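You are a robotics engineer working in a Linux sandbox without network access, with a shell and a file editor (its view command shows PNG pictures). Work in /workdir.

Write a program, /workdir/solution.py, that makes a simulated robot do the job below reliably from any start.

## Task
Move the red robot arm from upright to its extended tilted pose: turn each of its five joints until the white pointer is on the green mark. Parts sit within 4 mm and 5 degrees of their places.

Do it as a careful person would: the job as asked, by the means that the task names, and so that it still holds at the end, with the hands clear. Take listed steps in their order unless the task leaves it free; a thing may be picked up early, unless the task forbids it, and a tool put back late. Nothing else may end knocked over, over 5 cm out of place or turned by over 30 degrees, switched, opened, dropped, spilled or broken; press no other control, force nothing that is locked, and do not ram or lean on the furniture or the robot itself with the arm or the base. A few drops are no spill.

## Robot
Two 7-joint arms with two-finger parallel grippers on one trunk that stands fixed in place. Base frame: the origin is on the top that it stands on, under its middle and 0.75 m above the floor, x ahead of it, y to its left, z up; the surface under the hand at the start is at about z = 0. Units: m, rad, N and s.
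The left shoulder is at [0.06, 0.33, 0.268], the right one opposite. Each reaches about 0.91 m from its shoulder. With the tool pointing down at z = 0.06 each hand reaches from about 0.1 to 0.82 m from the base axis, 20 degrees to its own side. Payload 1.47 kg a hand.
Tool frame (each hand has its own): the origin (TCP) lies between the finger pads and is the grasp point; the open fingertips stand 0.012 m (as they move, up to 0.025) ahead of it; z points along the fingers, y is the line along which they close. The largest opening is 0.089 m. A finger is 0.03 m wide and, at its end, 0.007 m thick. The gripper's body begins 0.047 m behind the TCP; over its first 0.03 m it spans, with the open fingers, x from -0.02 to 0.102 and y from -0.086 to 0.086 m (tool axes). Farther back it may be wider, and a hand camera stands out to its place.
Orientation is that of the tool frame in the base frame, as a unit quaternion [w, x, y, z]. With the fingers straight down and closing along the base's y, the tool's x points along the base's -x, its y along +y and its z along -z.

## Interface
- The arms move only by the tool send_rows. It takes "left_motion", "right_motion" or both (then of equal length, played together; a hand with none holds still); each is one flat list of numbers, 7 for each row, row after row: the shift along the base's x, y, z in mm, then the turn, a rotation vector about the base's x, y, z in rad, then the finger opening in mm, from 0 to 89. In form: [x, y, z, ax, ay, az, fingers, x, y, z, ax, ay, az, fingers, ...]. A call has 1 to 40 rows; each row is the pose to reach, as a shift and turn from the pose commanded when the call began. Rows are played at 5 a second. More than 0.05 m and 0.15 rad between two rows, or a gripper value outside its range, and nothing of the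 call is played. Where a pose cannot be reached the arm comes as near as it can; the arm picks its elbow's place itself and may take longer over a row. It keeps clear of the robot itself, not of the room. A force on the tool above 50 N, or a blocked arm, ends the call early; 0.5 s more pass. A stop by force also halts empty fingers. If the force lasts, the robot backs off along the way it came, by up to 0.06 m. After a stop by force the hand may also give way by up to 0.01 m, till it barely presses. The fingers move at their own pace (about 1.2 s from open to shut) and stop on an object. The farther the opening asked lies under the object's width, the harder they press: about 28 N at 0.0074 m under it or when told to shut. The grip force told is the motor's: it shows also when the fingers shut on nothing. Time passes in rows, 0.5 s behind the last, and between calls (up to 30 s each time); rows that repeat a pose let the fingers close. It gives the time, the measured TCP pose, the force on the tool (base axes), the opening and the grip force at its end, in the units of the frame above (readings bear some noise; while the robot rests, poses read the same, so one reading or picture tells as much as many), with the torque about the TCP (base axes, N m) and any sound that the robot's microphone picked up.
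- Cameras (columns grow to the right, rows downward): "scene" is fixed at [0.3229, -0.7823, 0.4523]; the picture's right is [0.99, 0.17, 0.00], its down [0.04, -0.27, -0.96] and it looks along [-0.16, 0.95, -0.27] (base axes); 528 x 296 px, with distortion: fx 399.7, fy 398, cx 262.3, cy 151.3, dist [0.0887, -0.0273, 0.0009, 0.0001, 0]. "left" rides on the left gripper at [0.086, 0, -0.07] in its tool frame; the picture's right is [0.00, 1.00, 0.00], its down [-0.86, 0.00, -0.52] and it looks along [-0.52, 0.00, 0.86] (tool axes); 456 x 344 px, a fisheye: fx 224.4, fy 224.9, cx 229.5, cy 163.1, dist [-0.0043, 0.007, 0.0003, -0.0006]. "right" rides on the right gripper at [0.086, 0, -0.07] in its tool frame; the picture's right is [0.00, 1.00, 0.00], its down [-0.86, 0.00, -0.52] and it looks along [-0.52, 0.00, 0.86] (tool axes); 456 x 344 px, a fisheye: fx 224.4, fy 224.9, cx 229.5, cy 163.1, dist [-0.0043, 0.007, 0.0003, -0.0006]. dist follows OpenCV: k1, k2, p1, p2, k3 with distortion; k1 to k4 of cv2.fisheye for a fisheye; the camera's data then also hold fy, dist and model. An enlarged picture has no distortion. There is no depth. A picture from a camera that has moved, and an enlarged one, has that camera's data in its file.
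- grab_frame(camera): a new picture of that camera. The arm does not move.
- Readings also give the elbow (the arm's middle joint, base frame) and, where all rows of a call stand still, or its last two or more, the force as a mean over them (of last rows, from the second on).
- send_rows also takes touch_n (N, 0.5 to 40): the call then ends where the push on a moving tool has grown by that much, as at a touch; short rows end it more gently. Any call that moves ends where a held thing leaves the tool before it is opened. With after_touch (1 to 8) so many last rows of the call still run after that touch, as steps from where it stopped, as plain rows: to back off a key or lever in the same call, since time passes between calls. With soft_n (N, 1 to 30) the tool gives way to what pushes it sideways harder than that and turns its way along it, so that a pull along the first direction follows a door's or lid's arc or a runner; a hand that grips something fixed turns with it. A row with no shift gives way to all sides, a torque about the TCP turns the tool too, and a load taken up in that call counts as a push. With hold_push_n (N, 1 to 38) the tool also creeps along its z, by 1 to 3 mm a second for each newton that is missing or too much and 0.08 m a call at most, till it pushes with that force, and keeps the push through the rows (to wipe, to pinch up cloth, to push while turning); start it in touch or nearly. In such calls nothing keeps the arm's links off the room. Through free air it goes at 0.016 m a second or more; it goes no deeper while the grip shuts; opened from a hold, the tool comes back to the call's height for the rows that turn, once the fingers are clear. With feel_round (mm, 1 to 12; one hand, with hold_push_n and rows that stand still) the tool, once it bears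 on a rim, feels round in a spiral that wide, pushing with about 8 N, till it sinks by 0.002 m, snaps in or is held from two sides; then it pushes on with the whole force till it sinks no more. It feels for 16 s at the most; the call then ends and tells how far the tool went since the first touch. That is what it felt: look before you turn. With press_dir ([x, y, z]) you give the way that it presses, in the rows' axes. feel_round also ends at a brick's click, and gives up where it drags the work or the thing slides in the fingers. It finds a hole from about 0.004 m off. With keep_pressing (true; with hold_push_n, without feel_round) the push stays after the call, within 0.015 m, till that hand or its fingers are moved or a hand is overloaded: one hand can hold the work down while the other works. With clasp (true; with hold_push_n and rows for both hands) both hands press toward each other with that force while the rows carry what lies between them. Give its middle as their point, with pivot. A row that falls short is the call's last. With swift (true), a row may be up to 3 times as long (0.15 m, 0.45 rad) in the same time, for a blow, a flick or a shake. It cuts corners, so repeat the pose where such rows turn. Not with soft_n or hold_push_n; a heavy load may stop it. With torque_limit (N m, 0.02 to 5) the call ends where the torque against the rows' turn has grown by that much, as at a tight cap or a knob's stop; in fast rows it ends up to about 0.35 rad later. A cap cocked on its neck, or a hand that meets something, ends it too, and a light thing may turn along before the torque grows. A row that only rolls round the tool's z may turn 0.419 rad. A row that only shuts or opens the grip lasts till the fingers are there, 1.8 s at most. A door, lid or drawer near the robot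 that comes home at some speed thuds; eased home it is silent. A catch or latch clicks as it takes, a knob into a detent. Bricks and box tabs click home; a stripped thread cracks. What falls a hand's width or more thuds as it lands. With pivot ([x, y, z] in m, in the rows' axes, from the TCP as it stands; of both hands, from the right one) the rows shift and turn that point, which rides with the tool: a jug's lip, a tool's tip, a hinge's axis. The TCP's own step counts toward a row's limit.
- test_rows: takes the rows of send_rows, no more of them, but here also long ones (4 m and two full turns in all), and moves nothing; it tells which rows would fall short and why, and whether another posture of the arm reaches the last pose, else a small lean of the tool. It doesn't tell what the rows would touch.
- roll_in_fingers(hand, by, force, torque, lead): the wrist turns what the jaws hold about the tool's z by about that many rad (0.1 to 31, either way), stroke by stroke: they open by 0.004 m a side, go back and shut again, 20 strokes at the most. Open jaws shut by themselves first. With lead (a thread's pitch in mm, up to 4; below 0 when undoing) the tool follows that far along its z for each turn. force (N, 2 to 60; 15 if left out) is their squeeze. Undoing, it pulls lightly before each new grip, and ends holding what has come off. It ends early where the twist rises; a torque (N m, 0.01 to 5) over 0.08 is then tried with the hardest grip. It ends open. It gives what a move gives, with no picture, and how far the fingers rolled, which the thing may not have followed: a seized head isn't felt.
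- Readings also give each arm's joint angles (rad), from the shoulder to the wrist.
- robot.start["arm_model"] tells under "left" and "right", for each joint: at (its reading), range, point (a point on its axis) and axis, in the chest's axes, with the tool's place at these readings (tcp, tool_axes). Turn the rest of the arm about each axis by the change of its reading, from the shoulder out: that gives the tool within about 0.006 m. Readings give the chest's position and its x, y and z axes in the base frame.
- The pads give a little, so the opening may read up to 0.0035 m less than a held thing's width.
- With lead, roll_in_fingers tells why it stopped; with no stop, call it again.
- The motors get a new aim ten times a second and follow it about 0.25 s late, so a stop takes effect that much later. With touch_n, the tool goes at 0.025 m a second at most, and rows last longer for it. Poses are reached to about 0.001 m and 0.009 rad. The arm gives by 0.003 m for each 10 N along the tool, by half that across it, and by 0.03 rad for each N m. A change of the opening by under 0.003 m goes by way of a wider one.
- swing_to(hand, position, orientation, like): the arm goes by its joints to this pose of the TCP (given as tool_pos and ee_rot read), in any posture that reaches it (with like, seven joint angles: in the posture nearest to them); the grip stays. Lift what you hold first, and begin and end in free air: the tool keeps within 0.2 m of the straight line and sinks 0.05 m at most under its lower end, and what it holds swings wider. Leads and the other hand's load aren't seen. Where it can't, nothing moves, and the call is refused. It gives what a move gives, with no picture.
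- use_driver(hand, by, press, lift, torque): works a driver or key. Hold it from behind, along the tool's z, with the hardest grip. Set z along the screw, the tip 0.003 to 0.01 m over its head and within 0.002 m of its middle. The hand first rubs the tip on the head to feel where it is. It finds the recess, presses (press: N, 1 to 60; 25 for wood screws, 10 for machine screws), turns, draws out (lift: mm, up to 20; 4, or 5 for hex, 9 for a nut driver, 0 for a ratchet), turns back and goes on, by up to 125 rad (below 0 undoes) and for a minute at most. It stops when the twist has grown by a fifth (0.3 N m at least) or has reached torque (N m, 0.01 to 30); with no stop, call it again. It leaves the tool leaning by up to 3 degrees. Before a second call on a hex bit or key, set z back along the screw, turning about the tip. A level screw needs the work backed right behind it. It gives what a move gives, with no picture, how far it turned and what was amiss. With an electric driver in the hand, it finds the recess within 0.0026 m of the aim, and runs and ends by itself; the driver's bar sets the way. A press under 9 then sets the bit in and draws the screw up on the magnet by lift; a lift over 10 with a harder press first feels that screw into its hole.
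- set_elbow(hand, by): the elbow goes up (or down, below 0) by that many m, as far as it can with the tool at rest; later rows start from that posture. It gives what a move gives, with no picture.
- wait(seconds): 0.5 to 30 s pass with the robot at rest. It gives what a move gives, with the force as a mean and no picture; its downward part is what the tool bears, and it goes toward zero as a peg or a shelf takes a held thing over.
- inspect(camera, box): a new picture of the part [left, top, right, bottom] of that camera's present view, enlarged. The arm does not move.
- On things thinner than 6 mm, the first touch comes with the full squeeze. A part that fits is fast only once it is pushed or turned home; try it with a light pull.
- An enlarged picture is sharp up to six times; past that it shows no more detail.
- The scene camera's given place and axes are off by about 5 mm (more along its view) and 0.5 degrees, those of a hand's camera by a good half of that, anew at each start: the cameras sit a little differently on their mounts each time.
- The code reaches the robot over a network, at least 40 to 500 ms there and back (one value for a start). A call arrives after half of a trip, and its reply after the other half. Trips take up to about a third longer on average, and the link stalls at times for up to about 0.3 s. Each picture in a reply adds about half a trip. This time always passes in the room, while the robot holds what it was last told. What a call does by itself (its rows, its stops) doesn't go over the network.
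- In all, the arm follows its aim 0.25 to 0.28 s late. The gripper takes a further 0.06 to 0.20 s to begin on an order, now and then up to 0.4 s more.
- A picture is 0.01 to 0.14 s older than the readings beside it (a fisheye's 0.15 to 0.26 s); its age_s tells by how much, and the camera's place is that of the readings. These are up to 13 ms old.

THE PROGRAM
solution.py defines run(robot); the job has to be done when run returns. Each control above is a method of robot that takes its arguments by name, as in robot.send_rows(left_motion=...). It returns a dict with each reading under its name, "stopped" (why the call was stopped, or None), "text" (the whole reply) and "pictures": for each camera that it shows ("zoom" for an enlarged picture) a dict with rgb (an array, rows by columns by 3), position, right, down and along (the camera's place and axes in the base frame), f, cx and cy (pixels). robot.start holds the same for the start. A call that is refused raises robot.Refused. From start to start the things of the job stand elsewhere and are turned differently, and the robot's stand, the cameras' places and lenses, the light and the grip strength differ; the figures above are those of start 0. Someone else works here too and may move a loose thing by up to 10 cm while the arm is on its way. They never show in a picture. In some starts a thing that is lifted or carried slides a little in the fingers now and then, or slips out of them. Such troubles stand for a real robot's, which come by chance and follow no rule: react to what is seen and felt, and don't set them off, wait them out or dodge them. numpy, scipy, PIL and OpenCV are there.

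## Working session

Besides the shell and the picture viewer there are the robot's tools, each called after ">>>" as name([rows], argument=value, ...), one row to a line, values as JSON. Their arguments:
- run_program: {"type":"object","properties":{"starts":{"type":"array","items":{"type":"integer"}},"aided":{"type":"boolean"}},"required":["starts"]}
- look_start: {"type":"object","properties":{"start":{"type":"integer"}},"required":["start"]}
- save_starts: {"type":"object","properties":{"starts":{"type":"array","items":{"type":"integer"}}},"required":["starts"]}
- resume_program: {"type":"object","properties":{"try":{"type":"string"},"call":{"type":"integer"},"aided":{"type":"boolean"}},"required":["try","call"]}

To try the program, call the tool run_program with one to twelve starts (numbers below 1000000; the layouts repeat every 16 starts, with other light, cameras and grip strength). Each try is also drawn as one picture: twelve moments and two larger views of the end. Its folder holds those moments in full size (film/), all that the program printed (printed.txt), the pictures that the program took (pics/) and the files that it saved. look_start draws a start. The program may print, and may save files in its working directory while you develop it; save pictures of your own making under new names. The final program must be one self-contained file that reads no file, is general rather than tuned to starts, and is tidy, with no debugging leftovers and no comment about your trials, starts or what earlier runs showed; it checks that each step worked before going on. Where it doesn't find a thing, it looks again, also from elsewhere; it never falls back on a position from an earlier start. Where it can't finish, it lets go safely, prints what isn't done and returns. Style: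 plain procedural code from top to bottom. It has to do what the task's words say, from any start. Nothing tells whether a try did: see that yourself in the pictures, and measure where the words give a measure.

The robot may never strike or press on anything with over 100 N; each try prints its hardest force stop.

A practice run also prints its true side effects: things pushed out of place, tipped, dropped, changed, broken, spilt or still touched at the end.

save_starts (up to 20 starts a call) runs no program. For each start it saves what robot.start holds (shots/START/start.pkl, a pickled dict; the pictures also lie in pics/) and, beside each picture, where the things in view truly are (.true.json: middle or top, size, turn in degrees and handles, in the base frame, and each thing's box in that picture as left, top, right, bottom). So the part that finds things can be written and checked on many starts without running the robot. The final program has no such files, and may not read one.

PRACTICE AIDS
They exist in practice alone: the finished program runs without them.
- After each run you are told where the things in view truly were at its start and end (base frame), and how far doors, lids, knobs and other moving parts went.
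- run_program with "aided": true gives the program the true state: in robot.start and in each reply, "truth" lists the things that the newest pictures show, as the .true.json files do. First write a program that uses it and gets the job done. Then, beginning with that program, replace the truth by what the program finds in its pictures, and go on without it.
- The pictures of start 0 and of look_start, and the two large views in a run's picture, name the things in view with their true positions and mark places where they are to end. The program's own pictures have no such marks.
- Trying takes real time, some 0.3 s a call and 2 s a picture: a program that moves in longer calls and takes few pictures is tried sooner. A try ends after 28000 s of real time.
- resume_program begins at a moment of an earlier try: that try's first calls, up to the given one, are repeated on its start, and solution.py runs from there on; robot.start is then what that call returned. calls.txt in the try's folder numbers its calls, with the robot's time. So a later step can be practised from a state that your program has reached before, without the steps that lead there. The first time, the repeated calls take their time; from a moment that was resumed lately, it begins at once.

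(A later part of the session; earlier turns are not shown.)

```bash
            gap = np.minimum(gap, clearance(job, hand, now, opening, x))
            spare = np.minimum(spare, np.minimum(now - arm['limits'][:, 0], arm['limits'][:, 1] - now).min(1))
            keep = reached & (gap > 0) & (spare > .03)
            which, first, now, gap, spare = (v[keep] for v in (which, first, now, gap, spare))
        for k, start, room, slack in zip(which, first, gap, spare):
            cost = costs[k] - 25 * min(room, .025) - 1.5 * min(slack, .4) + .06 * abs(start - posture(job, hand)).max()
            cost += .15 * abs(start[[0, 2, 4]] - seeds[0, [0, 2, 4]]).sum() + .15 * (hand != job['hand'])
            options.append(dict(cost=cost, hand=hand, index=k, posture=start, pose=paths[k, 0], room=room))
    return sorted(options, key=lambda option: option['cost'])


def grip_pose(centre, closing, approach, back, flip):
    closing = np.array(closing) * flip
    pose = np.eye(4)
    pose[:3] = np.c_[np.cross(closing, approach), closing, approach, np.array(centre) - back * approach]
    return pose


def grips_for(joint):
    """Families of grips (link, width, extra cost, tool poses in the link's frame) by which a joint can be turned."""
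    def leaning(axis, degrees, approach=(0, 0, -1)):
        return rot(np.radians(degrees) * np.array(axis)) @ approach

    forearm = [grip_pose((.063, .0234, 0), (0, 1, 0), leaning((0, 1, 0), lean), .008, flip)
               for lean in (-30, -20, -10, 0, 10, 20, 30) for flip in (1, -1)]
    upper = [grip_pose((0, side, .13), (1, 0, 0), leaning((1, 0, 0), lean), .008, flip)
             for side, lean in ((-.009, 0), (-.015, 0), (-.013, 15), (-.015, 30), (-.016, 45)) for flip in (1, -1)]
    claw = {}
    for width, closing, rear in ((.044, (0, 1, 0), .008), (.021, (0, 0, 1), .0135)):
        claw[width] = []
        for face, lean, flip in itertools.product((1, -1), (-45, -30, -15, 0, 15, 30, 45), (1, -1)):
            c, s = np.cos(np.radians(lean)), np.sin(np.radians(lean))
            approach = c * face * np.cross(closing, (1, 0, 0)) - [s, 0, 0]
            centre = (rear + .015 * c + max(.016 * s, -.017 * s * (width < .03)), 0, 0)
            claw[width].append(grip_pose(centre, closing, approach, .008, flip))
    if joint in (0, 2):
        return [(FORE, .018, 0, forearm)]
    if joint == 1:
        return [(UPPER, .0425, 0, upper), (FORE, .018, 2, forearm)]
    return [(CLAW, width, 0, poses) for width, poses in claw.items()]


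def sweep(x, joint, goal, step):
    count = int(abs(goal - x[6 + joint]) / step) + 2
    return [changed(x, 6 + joint, angle) for angle in np.linspace(x[6 + joint], goal, count)]


def plan_turn(job, x, joint, goal):
    """The ways to turn one joint to an angle, best first."""
    states = sweep(x, joint, goal, np.radians(9))
    if min(red_clearance(job, state) for state in sweep(x, joint, goal, np.radians(3))) < min(job['spare'], red_clearance(job, x) - .002):
        return []
    options = []
    for link, width, extra, grips in grips_for(joint):
        held = np.array([link_frames(state)[link] @ np.array(grips) for state in states])
        paths = np.swapaxes(np.array([*(backed(held[0], HOVER * t) for t in (1, .6, .3)), *held,
                                      *(backed(held[-1], HOVER * t) for t in (.3, .6, 1))]), 0, 1)
        lean = np.arccos(np.clip(-paths[..., 2, 2].min(1), -1, 1))
        usable = np.flatnonzero(lean < np.radians(75))
        if len(usable):
            squareness = np.array([abs(grips[k][0, 2]) if link != UPPER else abs(grips[k][1, 2]) for k in usable])
            for option in rank_paths(job, paths[usable], [x] * 3 + states + states[-1:] * 3, width + .026,
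                                     extra + lean[usable] ** 2 + .4 * squareness):
                options.append(dict(option, link=link, width=width, grip=grips[usable[option['index']]]))
    return sorted(options, key=lambda option: option['cost'])


def next_goal(x, joint):
    """A long turn is made in equal stages, with a new grip for each."""
    error = x[11 + joint] - x[6 + joint]
    return x[6 + joint] + error / np.ceil(abs(error) / np.radians(55 if joint == 4 else 70))


def plan_order(job, x, joints, dead=None):
    """An order of turns, each of them possible, that puts these joints on their marks; None if there is none."""
    dead = set() if dead is None else dead
    if not joints:
        return []
    for joint in joints:
        goal = next_goal(x, joint)
        after = changed(x, 6 + joint, goal)
        key = tuple(np.round(after[JOINTS], 2))
        if key not in dead and plan_turn(job, x, joint, goal):
            rest = plan_order(job, after, [k for k in joints if abs(after[11 + k] - after[6 + k]) > 1e-6], dead)
            if rest is not None:
                return [joint] + rest
            dead.add(key)
    return None


def plan_view(job, wanted, earlier):
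    """Camera poses on the dials' side that show the wanted dials well and differ from the earlier ones."""
    x, frames = job['x'], link_frames(job['x'])
    centre = placed(frames, [TURRET, FORE], np.array([(0, 0, .11), (.07, 0, 0)])).mean(0)
    spots, owners = [], []
    for joint in wanted:
        angles = x[11 + joint] + np.radians([-8, 0, 8]) if job['read'][joint] else \
            np.radians(np.arange(-180, 180, 1.5))[job['green'][joint, 1] < .3][::4]
        spots += [carry(link_frames(changed(x, 11 + joint, angle))[MARK + joint], MARK_SPOTS[joint:joint + 1])[0] for angle in angles]
        owners += [1 / len(angles)] * len(angles) if len(angles) else []
    poses, costs = [], []
    for around, above in itertools.product((-50, -25, 0, 20, 40, 60), (25, 40, 55, 70)):
        a, b = np.radians(around), np.radians(above)
        out = frames[TURRET, :3, :3] @ [-np.sin(a) * np.cos(b), np.cos(a) * np.cos(b), np.sin(b)]
        side = np.cross(out, [0, 0, 1]) / np.linalg.norm(np.cross(out, [0, 0, 1]))
        shown = (cast(PARTS[:-5], frames, centre + .3 * out, np.array(spots))[0] > .996) @ owners if spots else 0
        cost = .5 * abs(a) + 1.2 * abs(b - .6) - 1.5 * shown + sum(2 * max(0, out @ old - .8) / .2 for old in earlier)
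        for distance, nod, roll in itertools.product((.27, .33), (.15, -.1), (0, -.6, .6)):
            camera = np.eye(4)
            camera[:3] = np.c_[side, np.cross(-out, side), -out, centre + distance * out]
            poses.append(camera @ frame((0, 0, roll)) @ frame((-nod, 0, 0)))
            costs.append(cost + .3 * abs(roll) + 4 * abs(distance - .29) + .2 * (nod < 0))
    tools = np.array(poses) @ np.linalg.inv(job['mounts']['left'])
    options = rank_paths(job, tools[:, None], [x], .089, costs)
    return [dict(option, out=-poses[option['index']][:3, 2]) for option in options if option['room'] > .012]


# ---------------------------------------------------------------- the job

def begin(robot):
    job = dict(robot=robot, now=robot.start, arms={hand: arm_model(robot.start, hand) for hand in HANDS}, hand=None,
               x=changed(np.zeros(SIZE), JOINTS, UPRIGHT), found=False, turned=None, refused=False,
               read=np.zeros(5, bool), green=np.zeros((5, 2, 240)), give=GIVE.copy(), floor=.09, spare=.006,
               dice=np.random.default_rng(0), mounts={})
    job['aim'] = {hand: tool_pose(job, hand) for hand in HANDS}
    for camera in CAMERAS:
        pose = camera_frame(dict(robot.start['pictures'][camera], camera=camera), job['x'])
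        job['mounts'][camera] = pose if camera == 'scene' else np.linalg.inv(job['aim'][camera]) @ pose
    scene, hand = [.005, .005, .009, .009, .009, .009], [.003, .003, .006, .005, .005, .005]
    job['spread'] = np.diag(np.r_[[.002] * 6, .06, [.01] * 4, [.001] * 5, scene, hand, hand] ** 2)
    return job


def find_red_arm(job):
    """Raise both hands over everything and look down between the arms, from further places if need be."""
    for hand in HANDS:
        raised = changed(job['aim'][hand], (2, 3), .46)
        if not move(job, hand, [raised], .089):
            raise GiveUp(f'the {hand} hand could not be raised')
    for ahead, aside, yaw in ((.25, .2, .7), (.34, .2, 1.4), (.18, .26, .9)):
        for hand in HANDS:
            side = 1 if hand == 'left' else -1
            pose = frame((0, 0, -side * yaw), (ahead, side * aside, .47)) @ frame((0, np.pi, 0))
            if not move(job, hand, [pose], .089):
                raise GiveUp(f'the {hand} hand was stopped on its way')
        job['now'] = job['robot'].wait(seconds=.5)
        result = refind(job, [take(job, camera) for camera in CAMERAS])
        if result:
            job.update(x=result['x'], spread=result['spread'], found=True)
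            return
    raise GiveUp('the red arm was not found')


def view_dials(job, wanted, earlier):
    """Look at the dials from a new place."""
    for option in plan_view(job, wanted, earlier)[:12:2]:
        hand = option['hand']
        if job['now'][hand + '_opening'] < .08 and clearance(job, hand, posture(job, hand)[None], .089, job['x'])[0] > 0:
            set_fingers(job, hand, .089)
        if bring(job, hand, option['posture'], option['pose']):
            job['hand'] = hand
            earlier.append(option['out'])
            return look(job, hand)
    return False


def doubt(job):
    """How uncertain the gap between each pointer and its mark is."""
    gap = np.eye(SIZE)[MARKS] - np.eye(SIZE)[JOINTS]
    return np.where(job['read'], np.sqrt(np.diag(gap @ job['spread'] @ gap.T)), np.inf)


def survey(job):
    """Look from two places at least, and on until every pointer and every mark is well seen."""
    earlier, good, seen = [], 0, np.zeros(5, bool)
    for _ in range(7):
        wanted = np.flatnonzero(~seen | (doubt(job) > np.radians(1)))
        if good >= 2 and not len(wanted):
            return True
        if view_dials(job, wanted, earlier):
            good += 1
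            seen |= job['agree'][MARK:] >= 3
    return good > 0 and job['read'].all()


def turn_joint(job, joint):
    """Grip the link behind a joint, turn it toward its mark, let go and look; False if no way was open."""
    options = plan_turn(job, job['x'], joint, next_goal(job['x'], joint))
    tried = set()
    for option in options:
        hand, opening = option['hand'], option['width'] + .026
        if (hand, option['link'], option['index']) in tried or len(tried) >= 6:
            continue
        tried.add((hand, option['link'], option['index']))
        if not bring(job, hand, option['posture'], option['pose']):
            continue
        job['hand'] = hand
        planned = backed(option['pose'], -HOVER)
        if not look(job, hand, planned[:3, 3]):
            return True
        x = job['x']
        start, goal = x[6 + joint], next_goal(x, joint)
        way = np.sign(goal - start)
        held = [link_frames(state)[option['link']] @ option['grip']
                for state in sweep(x, joint, goal + way * job['give'][joint], np.radians(4))]
        if np.linalg.norm(held[0][:3, 3] - planned[:3, 3]) > .02:
            return True
        rows = rows_for(job['aim'][hand], [backed(held[0], HOVER), *held[::2], held[-1], backed(held[-1], HOVER)], opening)
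        job['test'] = job['robot'].test_rows(**{hand + '_motion': rows})
        if 'short' in job['test']['text'] and False:
            continue

        move(job, hand, [backed(held[0], HOVER * .8)], opening)
        set_fingers(job, hand, opening)
        reached = move(job, hand, [held[0]], opening, touch_n=8)
        if reached:
            set_fingers(job, hand, 0)
            reached = abs(job['now'][hand + '_opening'] - option['width']) < .006
        if reached:
            finished = move(job, hand, held[1:], 0, touch_n=25)
            shift, turn = difference(held[0], job['aim'][hand])
            job['turned'] = joint, start
            job['x'] = changed(x, 6 + joint, goal if finished else start + way * np.linalg.norm(turn))
        set_fingers(job, hand, opening)
        move(job, hand, [backed(job['aim'][hand], HOVER)], opening, touch_n=12)
        loosen(job, .003, np.radians(1 + 3 * np.eye(5)[joint]))
        if look(job, hand, held[-1 if reached else 0][:3, 3]) and reached and finished:
            short = way * (goal - job['x'][6 + joint])
            job['give'][joint] = np.clip(job['give'][joint] + .6 * short, 0, np.radians(8))
        job['turned'] = None
        return True
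    return False


def errors(job):
    return job['x'][MARKS] - job['x'][JOINTS]


def set_pose(job):
    find_red_arm(job)
    if not survey(job):
        raise GiveUp('not all of the green marks were found')
    for _ in range(6):
        joints = [joint for joint in (4, 0, 1, 2, 3) if abs(errors(job)[joint]) > AIM]
        if not joints:
            return
        order = plan_order(job, job['x'], joints) or joints
        for joint in order:
            if abs(errors(job)[joint]) > AIM:
                turn_joint(job, joint)
        survey(job)


def run(robot):
    job = begin(robot)
    try:
        set_pose(job)
        for hand in HANDS:
            park(job, hand)
    except GiveUp as reason:
        print('Stopped:', reason)
    print(np.degrees(errors(job)).round(1))
E
cat > w/offl.py <<'E'
from rect import *
import main as M, time
from t3 import x_of
class FakeRobot: pass
def fake(st,B=None):
    r=FakeRobot(); r.start=pickle.load(open(f'/workdir/shots/{st}/start.pkl','rb')); job=M.begin(r)
    job['x']=x_of(*truth_state(truth(st)),34); job['x'][M.MARKS]=np.radians([0,-38,48,-58,90]); job['read'][:]=True
    return job
if __name__=='__main__':
    for st in range(16):
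        job=fake(st); x=job['x']
        if st==0:
            for h in M.HANDS:
                p,a,t=M.chain(job['arms'][h],M.PARK[None]); print(t[0],p[0,3],p[0,4])
        t=time.time(); goal=M.changed(x,M.JOINTS,x[M.MARKS])
        o=M.plan_order(job,x,[4,0,1,2,3]) if M.red_clearance(job,goal)>.003 else None
        v=M.plan_view(job,range(5),[])
        print(st,'goal room %.3f'%M.red_clearance(job,goal),o,'views',len(v),'%.1fs'%(time.time()-t),end=' ')
        for j in o or []:
            g=M.next_goal(x,j); op=M.plan_turn(job,x,j,g); x=M.changed(x,6+j,g); print('| %d:%s%d n%d c%.1f r%.0f'%(j,op[0]['hand'][0],op[0]['link'],len(op),op[0]['cost'],op[0]['room']*1000),end=' ')
        print(flush=True)
E
python w/offl.py
```

```text
[[ 0.588 -0.774 -0.234  0.339]
 [-0.787 -0.615  0.057  0.601]
 [-0.188  0.15  -0.971  0.283]
 [ 0.     0.     0.     1.   ]] [-0.017  0.504  0.497] [0.323 0.58  0.54 ]
[[ 0.588  0.774 -0.234  0.339]
 [ 0.786 -0.615 -0.057 -0.601]
 [-0.188 -0.15  -0.971  0.283]
 [ 0.     0.     0.     1.   ]] [-0.017 -0.504  0.497] [ 0.323 -0.58   0.54 ]
0 goal room 0.105 [4, 4, 0, 1, 2, 3] views 2697 12.6s | 4:l5 n26 c-0.6 r33 | 4:l5 n44 c-0.5 r26 | 0:r3 n92 c-1.0 r33 | 1:l2 n47 c-0.4 r21 | 2:l3 n25 c-0.4 r33 | 3:r5 n19 c0.0 r13 
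1 goal room 0.041 [4, 4, 0, 2, 3, 1] views 2387 16.9s | 4:r5 n36 c-0.7 r33 | 4:l5 n30 c-0.6 r20 | 0:l3 n118 c-1.0 r33 | 2:r3 n114 c-1.0 r33 | 3:r5 n67 c-0.7 r21 | 1:r2 n153 c-0.2 r5 
2 goal room 0.183 [4, 4, 0, 1, 2, 3] views 2076 14.0s | 4:l5 n13 c-0.1 r33 | 4:l5 n46 c-0.6 r21 | 0:r3 n96 c-0.9 r33 | 1:l2 n150 c-1.0 r30 | 2:l3 n84 c-0.8 r33 | 3:l5 n18 c-0.3 r25 
3 goal room 0.127 [4, 4, 0, 2, 3, 1] views 2125 17.1s | 4:r5 n15 c0.2 r14 | 4:l5 n82 c-0.7 r21 | 0:r3 n93 c-0.8 r33 | 2:l3 n71 c-1.0 r33 | 3:l5 n54 c-0.7 r25 | 1:l2 n84 c-0.1 r2 
4 goal room -0.023 None views 2902 4.7s 
5 goal room 0.148 [4, 4, 0, 1, 2, 3] views 2295 10.9s | 4:r5 n17 c-0.2 r33 | 4:l5 n50 c-0.6 r21 | 0:r3 n93 c-1.0 r33 | 1:l2 n111 c-0.9 r30 | 2:l3 n50 c-0.6 r33 | 3:r5 n11 c0.1 r25 
6 goal room 0.058 [4, 4, 0, 1, 2, 3] views 2189 11.0s | 4:r5 n47 c-0.7 r33 | 4:l5 n32 c-0.7 r20 | 0:l3 n118 c-1.0 r33 | 1:r2 n51 c0.6 r18 | 2:l3 n36 c-0.7 r33 | 3:l5 n5 c0.7 r25 
7 goal room 0.101 [4, 4, 0, 1, 2, 3] views 2389 11.9s | 4:l5 n23 c-0.7 r33 | 4:l5 n52 c-0.6 r21 | 0:r3 n91 c-0.9 r33 | 1:l2 n108 c-0.8 r30 | 2:l3 n64 c-0.7 r33 | 3:l5 n21 c0.2 r4 
8 goal room 0.169 [4, 4, 0, 1, 2, 3] views 2381 10.1s | 4:l5 n38 c-0.9 r33 | 4:l5 n52 c-0.7 r21 | 0:r3 n113 c-1.0 r33 | 1:l2 n151 c-0.9 r30 | 2:l3 n85 c-0.8 r33 | 3:r5 n42 c-0.5 r20 
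9 goal room 0.177 [4, 4, 0, 1, 2, 3] views 2158 11.3s | 4:l5 n46 c-0.9 r28 | 4:l5 n61 c-0.7 r21 | 0:r3 n108 c-1.0 r33 | 1:l2 n155 c-0.9 r30 | 2:r3 n76 c-0.9 r33 | 3:r5 n27 c-0.5 r20 
10 goal room 0.080 [4, 4, 0, 1, 2, 3] views 2735 11.6s | 4:l5 n52 c-0.7 r33 | 4:r5 n21 c-0.2 r21 | 0:l3 n102 c-0.9 r33 | 1:l2 n69 c-0.7 r23 | 2:l3 n36 c-0.6 r33 | 3:r5 n39 c-0.2 r26 
11 goal room 0.174 [4, 4, 0, 1, 2, 3] views 2047 13.1s | 4:l5 n42 c-0.4 r33 | 4:r5 n80 c-0.7 r21 | 0:l3 n102 c-0.9 r33 | 1:r2 n124 c-0.9 r30 | 2:l3 n61 c-0.8 r33 | 3:l5 n17 c-0.4 r11 
12 goal room 0.007 [4, 4, 0, 3, 1, 2] views 3174 16.6s | 4:l5 n68 c-0.8 r33 | 4:l5 n28 c0.0 r9 | 0:r3 n91 c-0.8 r33 | 3:r5 n10 c0.7 r33 | 1:l2 n6 c-0.1 r3 | 2:l3 n2 c0.5 r2 
13 goal room 0.152 [4, 4, 0, 1, 2, 3] views 1913 9.2s | 4:r5 n19 c0.4 r2 | 4:l5 n43 c-0.6 r21 | 0:r3 n102 c-1.0 r33 | 1:l2 n130 c-1.0 r30 | 2:l3 n57 c-0.8 r33 | 3:l5 n13 c0.1 r16 
14 goal room 0.130 [4, 4, 0, 2, 3, 1] views 2674 15.2s | 4:r5 n50 c-0.9 r33 | 4:r5 n41 c-0.7 r21 | 0:r3 n130 c-0.9 r33 | 2:r3 n82 c-0.9 r33 | 3:r5 n56 c-0.7 r25 | 1:r2 n110 c0.1 r5 
15 goal room 0.049 [4, 4, 0, 1, 2, 3] views 2561 11.8s | 4:l5 n37 c-0.7 r28 | 4:r5 n17 c-0.1 r20 | 0:l3 n86 c-0.9 r33 | 1:l2 n34 c-0.8 r25 | 2:l3 n13 c-0.1 r11 | 3:r5 n12 c-0.0 r18 
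```

```bash
cd /workdir; ls; ls w runs; wc -l w/main.py; sed -n 1,400p w/main.py
```

```text
pics
runs
shots
solution.py
start0
w
runs:
002_start1
003_start1
003_start14
003_start8
004_start1
005_start1

w:
D.pkl
__pycache__
all_left.png
all_right.png
all_scene.png
dims.py
kin.py
lib.py
m.png
main.py
mont.py
offl.py
rect.py
see.py
t1.py
t2.py
t3.py
t4.py
tab.py
964 w/main.py
"""Turn the five joints of the small red arm until each white pointer is on its green mark.

The red arm is tracked by fitting a solid model of it to the edges in the pictures. Each joint is
turned by gripping the link behind it and moving the hand round that joint's axis.
"""
import itertools

import cv2
import numpy as np
from scipy.spatial import ConvexHull
from scipy.spatial.transform import Rotation

HANDS = ('left', 'right')
JOINT_NAMES = ('turret', 'shoulder', 'elbow', 'wrist', 'claw roll')
BASE, TURRET, UPPER, FORE, WRIST, CLAW, MARK = range(7)
NONE, RED, DARK, GREY, LIGHT, WHITE, GREEN = range(7)

# The estimate: base position, tilt and yaw, five joints, five marks, and each camera's mounting error.
JOINTS, MARKS, CAMERAS, SIZE = slice(6, 11), slice(11, 16), {'scene': 16, 'left': 22, 'right': 28}, 34
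UPRIGHT = np.radians([45, 0, 0, 0, 0])
JOINT_AXES = np.array([(0, 0, 1), (0, -1, 0), (0, -1, 0), (0, -1, 0), (-1, 0, 0)])
JOINT_SHIFTS = np.array([(0, 0, 0), (0, 0, .125), (0, 0, .13), (.12, 0, 0), (.044, 0, 0)])
MARK_SPOTS = np.array([(0, .05, .0705), (-.0345, -.0118, 0), (0, .0135, .030), (0, .0138, .0255), (-.006, 0, .0175)])

AIM, ACCEPT = np.radians(1.6), np.radians(4)
GIVE = np.radians([.7, 1.5, 2.2, 1.2, .3])
HOVER = .075
REACH_LIMIT = .55
PARK = np.array([.9, -.75, -1.15, 2.0, -.75, 1.75, -1.0])

DIM = dict(pa=85, pb=75, pr=18, pt=11, cr=55, dr=56, d0=66, d1=70, tr=39.6, t1=82, kr=25.4, k0=-33, k1=-15, sm=17, sm0=-57,
           sd=38.8, sd0=-14.6, sd1=-12.2, ur0=24.3, ur1=21.2, u0=-11, u1=11, em=13.7, em0=-29, ed=33.8, ed0=11.3, ed1=13,
           fr0=19.7, fr1=15.6, f0=14.5, f1=32.3, wd=28.6, wd0=11, wd1=13.3, wr=15.7, w0=-11, wh=13.5, cy0=32, cyr=17, fl=10, flr=17,
           b1=28, bv=22, bz=10.3, g1=56, gv0=9, gv1=16, gz=6, uw=13.5, us0=39, us1=80.5, fw=9.7, fs0=36.3, fs1=74.6,
           p0=8, p1=26.4, pw=4.1, sp0=12, sp1=30.2, wp0=6, wp1=22.1, tp0=26, tp1=45.4, fin=1.2,
           mw=5, m0a=42, m0b=55, m1a=26, m1b=38, m2a=21, m2b=33, m3a=17, m3b=28, m4w=2.5)


class GiveUp(Exception):
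    pass


# ---------------------------------------------------------------- geometry

def rot(vector):
    return Rotation.from_rotvec(vector).as_matrix()


def frame(turn=(0, 0, 0), shift=(0, 0, 0)):
    pose = np.eye(4)
    pose[:3, :3], pose[:3, 3] = rot(turn), shift
    return pose


def carry(pose, points):
    return points @ np.swapaxes(pose[..., :3, :3], -1, -2) + pose[..., None, :3, 3]


def backed(pose, distance):
    return pose @ frame(shift=(0, 0, -distance))


def difference(a, b):
    """The shift and the rotation vector that take pose a to pose b."""
    turn = Rotation.from_matrix(b[..., :3, :3] @ np.swapaxes(a[..., :3, :3], -1, -2)).as_rotvec()
    return b[..., :3, 3] - a[..., :3, 3], turn


# ---------------------------------------------------------------- the red arm

def prism(link, colour, axis, low, high, circles):
    """The hull of some circles (a, b, radius), drawn out along an axis of its link; all in mm."""
    angles = np.radians(np.arange(0, 360, 10))
    dots = np.concatenate([np.c_[a + r * np.cos(angles), b + r * np.sin(angles)] if r else [[a, b]]
                           for a, b, r in circles]) / 1000
    outline = dots[ConvexHull(dots).vertices]
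    plane, axis = np.delete(np.eye(3), axis, 0), np.eye(3)[axis]
    sides = np.roll(outline, -1, 0) - outline
    lengths = np.linalg.norm(sides, axis=1)
    sides /= lengths[:, None]
    normals = np.c_[sides[:, 1], -sides[:, 0]]
    return dict(link=link, colour=colour, axis=axis, ends=(high / 1000, low / 1000), outline=outline @ plane,
                sides=sides @ plane, lengths=lengths, solid=high - low > 1.5 and colour != WHITE,
                normals=np.r_[normals @ plane, [axis, -axis]],
                offsets=np.r_[(normals * outline).sum(1), high / 1000, -low / 1000])


def box(a0, a1, b0, b1, r=0):
    return [(a, b, r) for a in (a0 + r, a1 - r) for b in (b0 + r, b1 - r)]


def wedge(inner, outer, half=np.radians(5)):
    return [(side * r * np.sin(half), r * np.cos(half), 0) for r in (inner, outer) for side in (-1, 1)]


def build(D):
    g = type('g', (), D)
    w = np.radians(g.mw)
    return [
        prism(BASE, GREY, 2, 0, g.pt, box(-g.pa, g.pa, -g.pb, g.pb, g.pr)),
        prism(BASE, GREY, 2, g.pt, g.d0, [(0, 0, g.cr)]),
        prism(BASE, DARK, 2, g.d0, g.d1, [(0, 0, g.dr)]),
        prism(TURRET, RED, 2, g.d1, g.t1, [(0, 0, g.tr)]),
        prism(TURRET, RED, 1, g.k0, g.k1, [(0, 125, g.kr), (-g.kr, g.t1, 0), (g.kr, g.t1, 0)]),
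        prism(TURRET, LIGHT, 1, g.sm0, g.k0, box(-g.sm, g.sm, 125 - g.sm, 125 + g.sm, 3)),
        prism(TURRET, DARK, 1, g.sd0, g.sd1, [(0, 125, g.sd)]),
        prism(UPPER, RED, 1, g.u0, g.u1, [(0, 0, g.ur0), (0, 130, g.ur1)]),
        prism(UPPER, DARK, 1, g.u1, g.u1 + .3, [(0, g.us0, g.uw), (0, g.us1, g.uw)]),
        prism(UPPER, LIGHT, 1, g.em0, g.u0, box(-g.em, g.em, 130 - g.em, 130 + g.em, 3)),
        prism(UPPER, DARK, 1, g.ed0, g.ed1, [(0, 130, g.ed)]),
        prism(FORE, RED, 1, g.f0, g.f1, [(0, 0, g.fr0), (120, 0, g.fr1)]),
        prism(FORE, DARK, 1, g.f1, g.f1 + .3, [(g.fs0, 0, g.fw), (g.fs1, 0, g.fw)]),
        prism(WRIST, DARK, 1, g.wd0, g.wd1, [(0, 0, g.wd)]),
        prism(WRIST, RED, 1, g.w0, g.wd0, [(0, 0, g.wr)]),
        prism(WRIST, RED, 1, g.w0, g.wd0, box(0, g.cy0, -g.wh, g.wh)),
        prism(WRIST, RED, 0, g.cy0, 44, [(0, 0, g.cyr)]),
        prism(CLAW, DARK, 0, 0, g.fl, [(0, 0, g.flr)]),
        prism(CLAW, DARK, 0, g.fl, g.b1, box(-g.bv, g.bv, -g.bz, g.bz, 2)),
        prism(CLAW, LIGHT, 0, g.b1, g.g1, box(g.gv0, g.gv1, -g.gz, g.gz)),
        prism(CLAW, LIGHT, 0, g.b1, g.g1, box(-g.gv1, -g.gv0, -g.gz, g.gz)),
        prism(TURRET, WHITE, 2, g.t1, g.t1 + 1, [(-g.pw, g.tp0, 0), (g.pw, g.tp0, 0), (0, g.tp1, 0)]),
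        prism(TURRET, WHITE, 2, g.d1 + 1, g.t1, box(-g.fin, g.fin, g.tr, g.tp1)),
        prism(UPPER, WHITE, 1, g.u1, g.u1 + 1, [(-g.sp0, -g.pw, 0), (-g.sp0, g.pw, 0), (-g.sp1, 0, 0)]),
        prism(UPPER, WHITE, 1, g.u0, g.u1, box(-g.sp1, -g.ur0, -g.fin, g.fin)),
        prism(FORE, WHITE, 1, g.f1, g.f1 + 1, [(-g.pw, g.p0, 0), (g.pw, g.p0, 0), (0, g.p1, 0)]),
        prism(FORE, WHITE, 1, g.f0, g.f1, box(-g.fin, g.fin, g.fr0, g.p1)),
        prism(FORE, WHITE, 1, g.f1, g.f1 + 1, [(120 - g.pw, g.wp0, 0), (120 + g.pw, g.wp0, 0), (120, g.wp1, 0)]),
        prism(FORE, WHITE, 1, g.f0, g.f1, box(120 - g.fin, 120 + g.fin, g.fr1, g.wp1)),
        prism(CLAW, WHITE, 2, g.bz, g.bz + .4, box(g.fl + 1, g.b1 - 1, -1.5, 1.5)),
        prism(CLAW, WHITE, 2, g.flr - .5, g.flr + .5, [(0, 0, 0), (10, -4, 0), (10, 4, 0)]),
        prism(MARK + 0, GREEN, 2, g.d1, g.d1 + .3, wedge(g.m0a, g.m0b, w)),
        prism(MARK + 1, GREEN, 1, g.sd1, g.sd1 + .3, [(-b, a, 0) for a, b, _ in wedge(g.m1a, g.m1b, w)]),
        prism(MARK + 2, GREEN, 1, g.ed1, g.ed1 + .3, wedge(g.m2a, g.m2b, w)),
        prism(MARK + 3, GREEN, 1, g.wd1, g.wd1 + .3, wedge(g.m3a, g.m3b, w)),
        prism(MARK + 4, GREEN, 2, g.cyr - .3, g.cyr + .2, box(g.cy0 - 44, 0, -g.m4w, g.m4w)),
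    ]


PARTS = build(DIM)
SOLIDS = [part for part in PARTS if part['solid']]

# Balls (link, centre, radius) that cover the links that sweep through the room.
RED_BALLS = [(UPPER, (0, 0, .13), .035), (FORE, (.045, .023, 0), .022), (FORE, (.085, .023, 0), .022),
             (FORE, (.12, .023, 0), .022), (WRIST, (0, .005, 0), .029), (WRIST, (.035, 0, 0), .02),
             (CLAW, (.005, 0, 0), .018), (CLAW, (.02, .012, 0), .014), (CLAW, (.02, -.012, 0), .014),
             (CLAW, (.036, .012, 0), .008), (CLAW, (.036, -.012, 0), .008),
             (CLAW, (.05, .012, 0), .008), (CLAW, (.05, -.012, 0), .008)]


def link_frames(x):
    """Frames of the base, the five links and the five marks: x ahead, y out of the dials, z up."""
    frames = [frame((x[3], x[4], 0), x[:3]) @ frame((0, 0, x[5]))]
    for angle, axis, shift in zip(x[JOINTS], JOINT_AXES, JOINT_SHIFTS):
        frames.append(frames[-1] @ frame(axis * angle, shift))
    for joint, error in enumerate(x[MARKS] - x[JOINTS]):
        # The wrist carries its dial; the other links carry their pointers.
        turn = -x[MARKS][joint] if joint + 1 == WRIST else error
        frames.append(frames[joint + 1] @ frame(JOINT_AXES[joint] * turn))
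    return np.array(frames)


def placed(frames, links, spots):
    return np.einsum('nij,nj->ni', frames[links, :3, :3], spots) + frames[links, :3, 3]


def changed(x, index, value):
    x = x.copy()
    x[index] = value
    return x


def cast(parts, frames, eye, points):
    """Where the rays from the eye first meet the model (1 is at the points), and the colour there."""
    rays = points - eye
    depth, colour = np.full(len(rays), np.inf), np.full(len(rays), NONE)
    for part in parts:
        pose = frames[part['link']]
        normals = part['normals'] @ pose[:3, :3].T
        rate = rays @ normals.T + 1e-12
        t = (part['offsets'] - normals @ (eye - pose[:3, 3])) / rate
        enter, leave = np.where(rate < 0, t, 0).max(1), np.where(rate > 0, t, np.inf).min(1)
        hit = (enter < leave) & (enter < depth)
        depth[hit], colour[hit] = enter[hit], part['colour']
    return depth, colour


def distance_to_red(frames, points):
    nearest = np.full(points.shape[:-1], .2)
    for part in SOLIDS:
        pose = frames[part['link']]
        local = (points - pose[:3, 3]) @ pose[:3, :3]
        near = np.linalg.norm(local - part['outline'].mean(0), axis=-1) < .25
        sides = local[near] @ part['normals'].T - part['offsets']
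        wall, cap = sides[:, :-2].max(1), sides[:, -2:].max(1)
        gap = np.hypot(np.maximum(wall, 0), np.maximum(cap, 0)) + np.minimum(np.maximum(wall, cap), 0)
        nearest[near] = np.minimum(nearest[near], gap)
    return nearest


# ---------------------------------------------------------------- our own arms

def arm_model(start, hand):
    model = start['arm_model'][hand]
    chest, axes = np.array(start['chest position']), np.array(start['chest axes']).T
    tool = np.eye(4)
    tool[:3] = np.c_[axes @ np.array(model['tool_axes']).T, axes @ model['tcp'] + chest]
    axis = np.array(model['axis']) @ axes.T
    limits = np.array(model['range']) + [.1, -.1]
    limits[3], limits[5] = (.5, 2.95), (.3, 2.8)
    return dict(at=np.array(model['at']), limits=limits, point=np.array(model['point']) @ axes.T + chest,
                axis=axis / np.linalg.norm(axis, axis=1)[:, None], tool=tool, inward=-1 if hand == 'left' else 1)


def chain(arm, postures):
    """For each posture: the joints' points, their axes and the tool pose."""
    pose, points, axes = np.tile(np.eye(4), (len(postures), 1, 1)), [], []
    for k in range(7):
        points.append(pose[:, :3, :3] @ arm['point'][k] + pose[:, :3, 3])
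        axes.append(pose[:, :3, :3] @ arm['axis'][k])
        step = np.tile(np.eye(4), (len(postures), 1, 1))
        step[:, :3, :3] = rot((postures[:, k:k + 1] - arm['at'][k]) * arm['axis'][k])
        step[:, :3, 3] = arm['point'][k] - step[:, :3, :3] @ arm['point'][k]
        pose = pose @ step
    return np.stack(points, 1), np.stack(axes, 1), pose @ arm['tool']


def solve(arm, goals, postures, rounds):
    """Postures near the given ones that reach the goals, and which of them do."""
    for _ in range(rounds):
        points, axes, tool = chain(arm, postures)
        shift, turn = difference(tool, goals)
        miss = np.c_[shift, .3 * turn]
        slope = np.concatenate([np.cross(axes, tool[:, None, :3, 3] - points), .3 * axes], 2)
        push = np.linalg.solve(np.swapaxes(slope, 1, 2) @ slope + 1e-4 * np.eye(6), miss[..., None])
        step = (slope @ push)[..., 0]
        postures = np.clip(postures + step / np.maximum(1, abs(step).max(1, keepdims=True) / .4), *arm['limits'].T)
    return postures, np.linalg.norm(miss, axis=1) < .002


def tool_balls(opening):
    """Balls (x, y, z, radius, margin) that cover the gripper, in the tool frame."""
    tip, balls = .025 - .013 * (opening / .089) ** 2, []
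    for side in (-1, 1):
        y = side * opening / 2
        balls += [(x, y + side * .004, z, .004, .002) for x in (-.011, 0, .011) for z in (tip - .004, tip - .016)]
        balls += [(x, y + side * .007, tip - z, .007, .002) for x in (-.008, .008) for z in (.028, .04)]
        balls += [(0, y + side * .018, tip - .056, .015, .003), (0, side * .058, -.068, .02, .003)]
        balls += [(0, side * y, -.068, .022, .003) for y in (.012, .036)]
        balls += [(0, side * .026, z, .036, .005) for z in (-.095, -.125)]
    return np.array(balls + [(.086, 0, -.072, .02, .008), (.058, 0, -.098, .012, .008), (-.046, 0, -.115, .026, .008),
                             (0, 0, -.165, .043, .012), (0, 0, -.21, .043, .012), (0, 0, -.255, .048, .012)])


def arm_balls(arm, postures, opening):
    """Centres, radii and margins of the balls that cover an arm; the first five are its column and shoulder."""
    points, axes, tool = chain(arm, postures)
    shoulder, elbow, wrist = points[:, 1], points[:, 3], points[:, 4]
    housing = shoulder + arm['inward'] * .052 * axes[:, 1]
    outward = -arm['inward'] * axes[:, 3]
    links = [(shoulder * [1, 1, z], .048, .005) for z in (.3, .5, .7)] + [(shoulder, .052, .005), (housing, .055, .005)]
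    links += [(housing + (points[:, 2] - shoulder) * .3, .06, .015)]
    links += [(shoulder + (points[:, 2] - shoulder) * t, .06, .015) for t in (.45, .7)]
    links += [(elbow, .075, .015), (elbow + .06 * outward, .06, .015)]
    links += [(elbow + (wrist - elbow) * t, r, .015) for t, r in ((.25, .085), (.45, .07), (.65, .06), (.85, .06))]
    links += [(wrist, .062, .012)]
    hand = tool_balls(opening)
    centres = np.concatenate([np.stack([c for c, _, _ in links], 1), carry(tool, hand[:, :3])], 1)
    return centres, np.r_[[r for _, r, _ in links], hand[:, 3]], np.r_[[m for _, _, m in links], hand[:, 4]]


def distance_to_fixed(points):
    """Distance to the robot's mast and its foot, and to the far side of the desk, where the screens stand."""
    foot, lean = np.array([-.005, 0, .11]), np.array([-.24, 0, .971])
    along = np.clip((points - foot) @ lean, 0, 1)
    mast = np.linalg.norm(points - foot - along[..., None] * lean, axis=-1) - .017
    bracket = np.linalg.norm(np.maximum(abs(points - [-.005, 0, .055]) - [.07, .042, .06], 0), axis=-1)
    return np.minimum(np.minimum(mast, bracket), REACH_LIMIT - points[..., 0])


def distance_to_balls(points, centres, radii):
    return (np.linalg.norm(points[..., None, :] - centres[..., None, :, :], axis=-1) - radii).min(-1)


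def clearance(job, hand, postures, opening, x):
    """For each posture, the room left beyond the margins between this arm and everything else."""
    arm, other = job['arms'][hand], other_hand(hand)
    centres, radii, margins = arm_balls(arm, postures, opening)
    red = distance_to_red(link_frames(x), centres) - radii - margins
    moving, radii = centres[:, 6:], radii[6:]
    idle, idle_radii, _ = arm_balls(job['arms'][other], PARK[None], .089)
    desk = np.minimum(moving[..., 2] - job['floor'], np.hypot(np.maximum(.40 - moving[..., 0], 0), np.maximum(moving[..., 2] - .23, 0))
                      + np.maximum(.2 - abs(moving[..., 1]), 0))
    room = np.minimum(np.minimum(distance_to_fixed(moving), desk), distance_to_balls(moving, idle[0], idle_radii) - .02) - radii - .01
    own = distance_to_balls(moving[:, 8:], centres[:, :8], np.full(8, .06)) - radii[8:] - .01
    return np.minimum(np.minimum(3 * red[:, 15:].min(1), red[:, :15].min(1)), np.minimum(room.min(1), own.min(1)))


def red_clearance(job, x):
    """The room between the red arm and what stands fixed, our own columns included."""
    links, spots, radii = (np.array(column) for column in zip(*RED_BALLS))
    centres = placed(link_frames(x), links, spots)
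    room = distance_to_fixed(centres)
    for arm in job['arms'].values():
        balls, sizes, _ = arm_balls(arm, PARK[None], .089)
        room = np.minimum(room, distance_to_balls(centres, balls[0, :8], sizes[:8]))
    return (room - radii).min()


def other_hand(hand):
    return HANDS[1 - HANDS.index(hand)]


# ---------------------------------------------------------------- seeing

def camera_frame(view, x):
    pose, slot = np.eye(4), CAMERAS[view['camera']]
    pose[:3] = np.c_[view['right'], view['down'], view['along'], view['position']]
    return pose @ frame(x[slot + 3:slot + 6], x[slot:slot + 3])


def pixels(lens, camera, points):
    x, y, z = np.moveaxis((points - camera[:3, 3]) @ camera[:3, :3], -1, 0)
    k = lens.get('dist')
    if lens.get('model') == 'fisheye':
        r = np.hypot(x, y) + 1e-9
        t = np.arctan2(r, z)
        scale = t * (1 + k[0] * t ** 2 + k[1] * t ** 4 + k[2] * t ** 6 + k[3] * t ** 8) / r
    else:
        scale = 1 / np.maximum(z, 1e-3)
        if k is not None:
            r2 = np.minimum((x * x + y * y) * scale ** 2, 1.5)
            scale = scale * (1 + k[0] * r2 + k[1] * r2 ** 2)
    return np.stack([lens['cx'] + lens['f'] * x * scale, lens['cy'] + lens.get('fy', lens['f']) * y * scale], -1)


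def sample(image, uv):
    uv = uv.astype(np.float32)
    return cv2.remap(image, uv[..., 0], uv[..., 1], cv2.INTER_LINEAR, borderMode=cv2.BORDER_REPLICATE)


def redness(rgb):
    r, g, b = np.moveaxis(rgb, -1, 0)
    return np.clip(((r - np.maximum(g, b) - .5 * abs(g - b)) / (r + 12) - .22) / .16, 0, 1)


def greenness(rgb):
    r, g, b = np.moveaxis(rgb, -1, 0)
    return np.clip(((g - np.maximum(r, b)) / (g + 15) - .1) / .14, 0, 1)


def likeness(rgb, colour):
    red = redness(rgb)
    plain = np.clip((.55 - np.ptp(rgb, axis=-1) / (rgb.max(-1) + 20)) / .15, 0, 1) * (1 - red)
    colour = colour[:, None]
    return np.select([colour == NONE, colour == RED, colour == GREEN], [1 - red, red, greenness(rgb)], plain)


def in_sight(parts, view, x, points):
    """Which points lie in the picture, hidden neither by the red arm nor by our own arms."""
    camera = camera_frame(view, x)
    eye, uv = camera[:3, 3], pixels(view, camera, points)
    seen = (uv > 4).all(1) & (uv < np.array(view['rgb'].shape[1::-1]) - 5).all(1)
    rays = points[seen] - eye
    centres, radii = view['balls']
    centres, lengths = centres - eye, np.linalg.norm(rays, axis=1)
    apart = np.linalg.norm(centres, axis=1)
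    along = np.clip(rays @ centres.T / lengths[:, None], 0, lengths[:, None])
    blocked = (apart ** 2 - along ** 2 < radii ** 2) & (apart > radii + .005) & (along < lengths[:, None])
    seen[seen] = ~blocked.any(1) & (cast(parts, link_frames(x), eye, points[seen])[0] > 1 - .0012 / lengths)
    return seen


def edge_points(parts, frames, eye, step):
    """Points on the outlines of the parts as seen from the eye: place, direction and link."""
    spots, ways, links = [], [], []
    for part in parts:
        pose = frames[part['link']]
        front = part['normals'] @ ((eye - pose[:3, 3]) @ pose[:3, :3]) > part['offsets']
        walls = front[:-2]
        pitch = step / 2 if part['colour'] in (WHITE, GREEN) else step
        starts = np.r_[0, np.cumsum(part['lengths'])]
        along = np.arange(pitch / 2, starts[-1], pitch)
        side = np.searchsorted(starts, along) - 1
        rim = part['outline'][side] + part['sides'][side] * (along - starts[side])[:, None]
        lines = [(rim[walls[side] != cap] + level * part['axis'], part['sides'][side][walls[side] != cap])
                 for level, cap in zip(part['ends'], front[-2:])]
        levels = np.arange(part['ends'][1] + pitch / 2, part['ends'][0] - pitch / 4, pitch)[:, None] * part['axis']
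        lines += [(corner + levels, np.tile(part['axis'], (len(levels), 1)))
                  for corner in part['outline'][walls != np.roll(walls, 1)]]
        for spot, way in lines:
            spots.append(spot)
            ways.append(way)
            links.append(np.full(len(spot), part['link']))
    return np.concatenate(spots), np.concatenate(ways), np.concatenate(links)


def match_edges(parts, view, x, reach):
    """Search across each of the model's edges for a step between the colours expected there."""
    frames, camera = link_frames(x), camera_frame(view, x)
    eye = camera[:3, 3]
```

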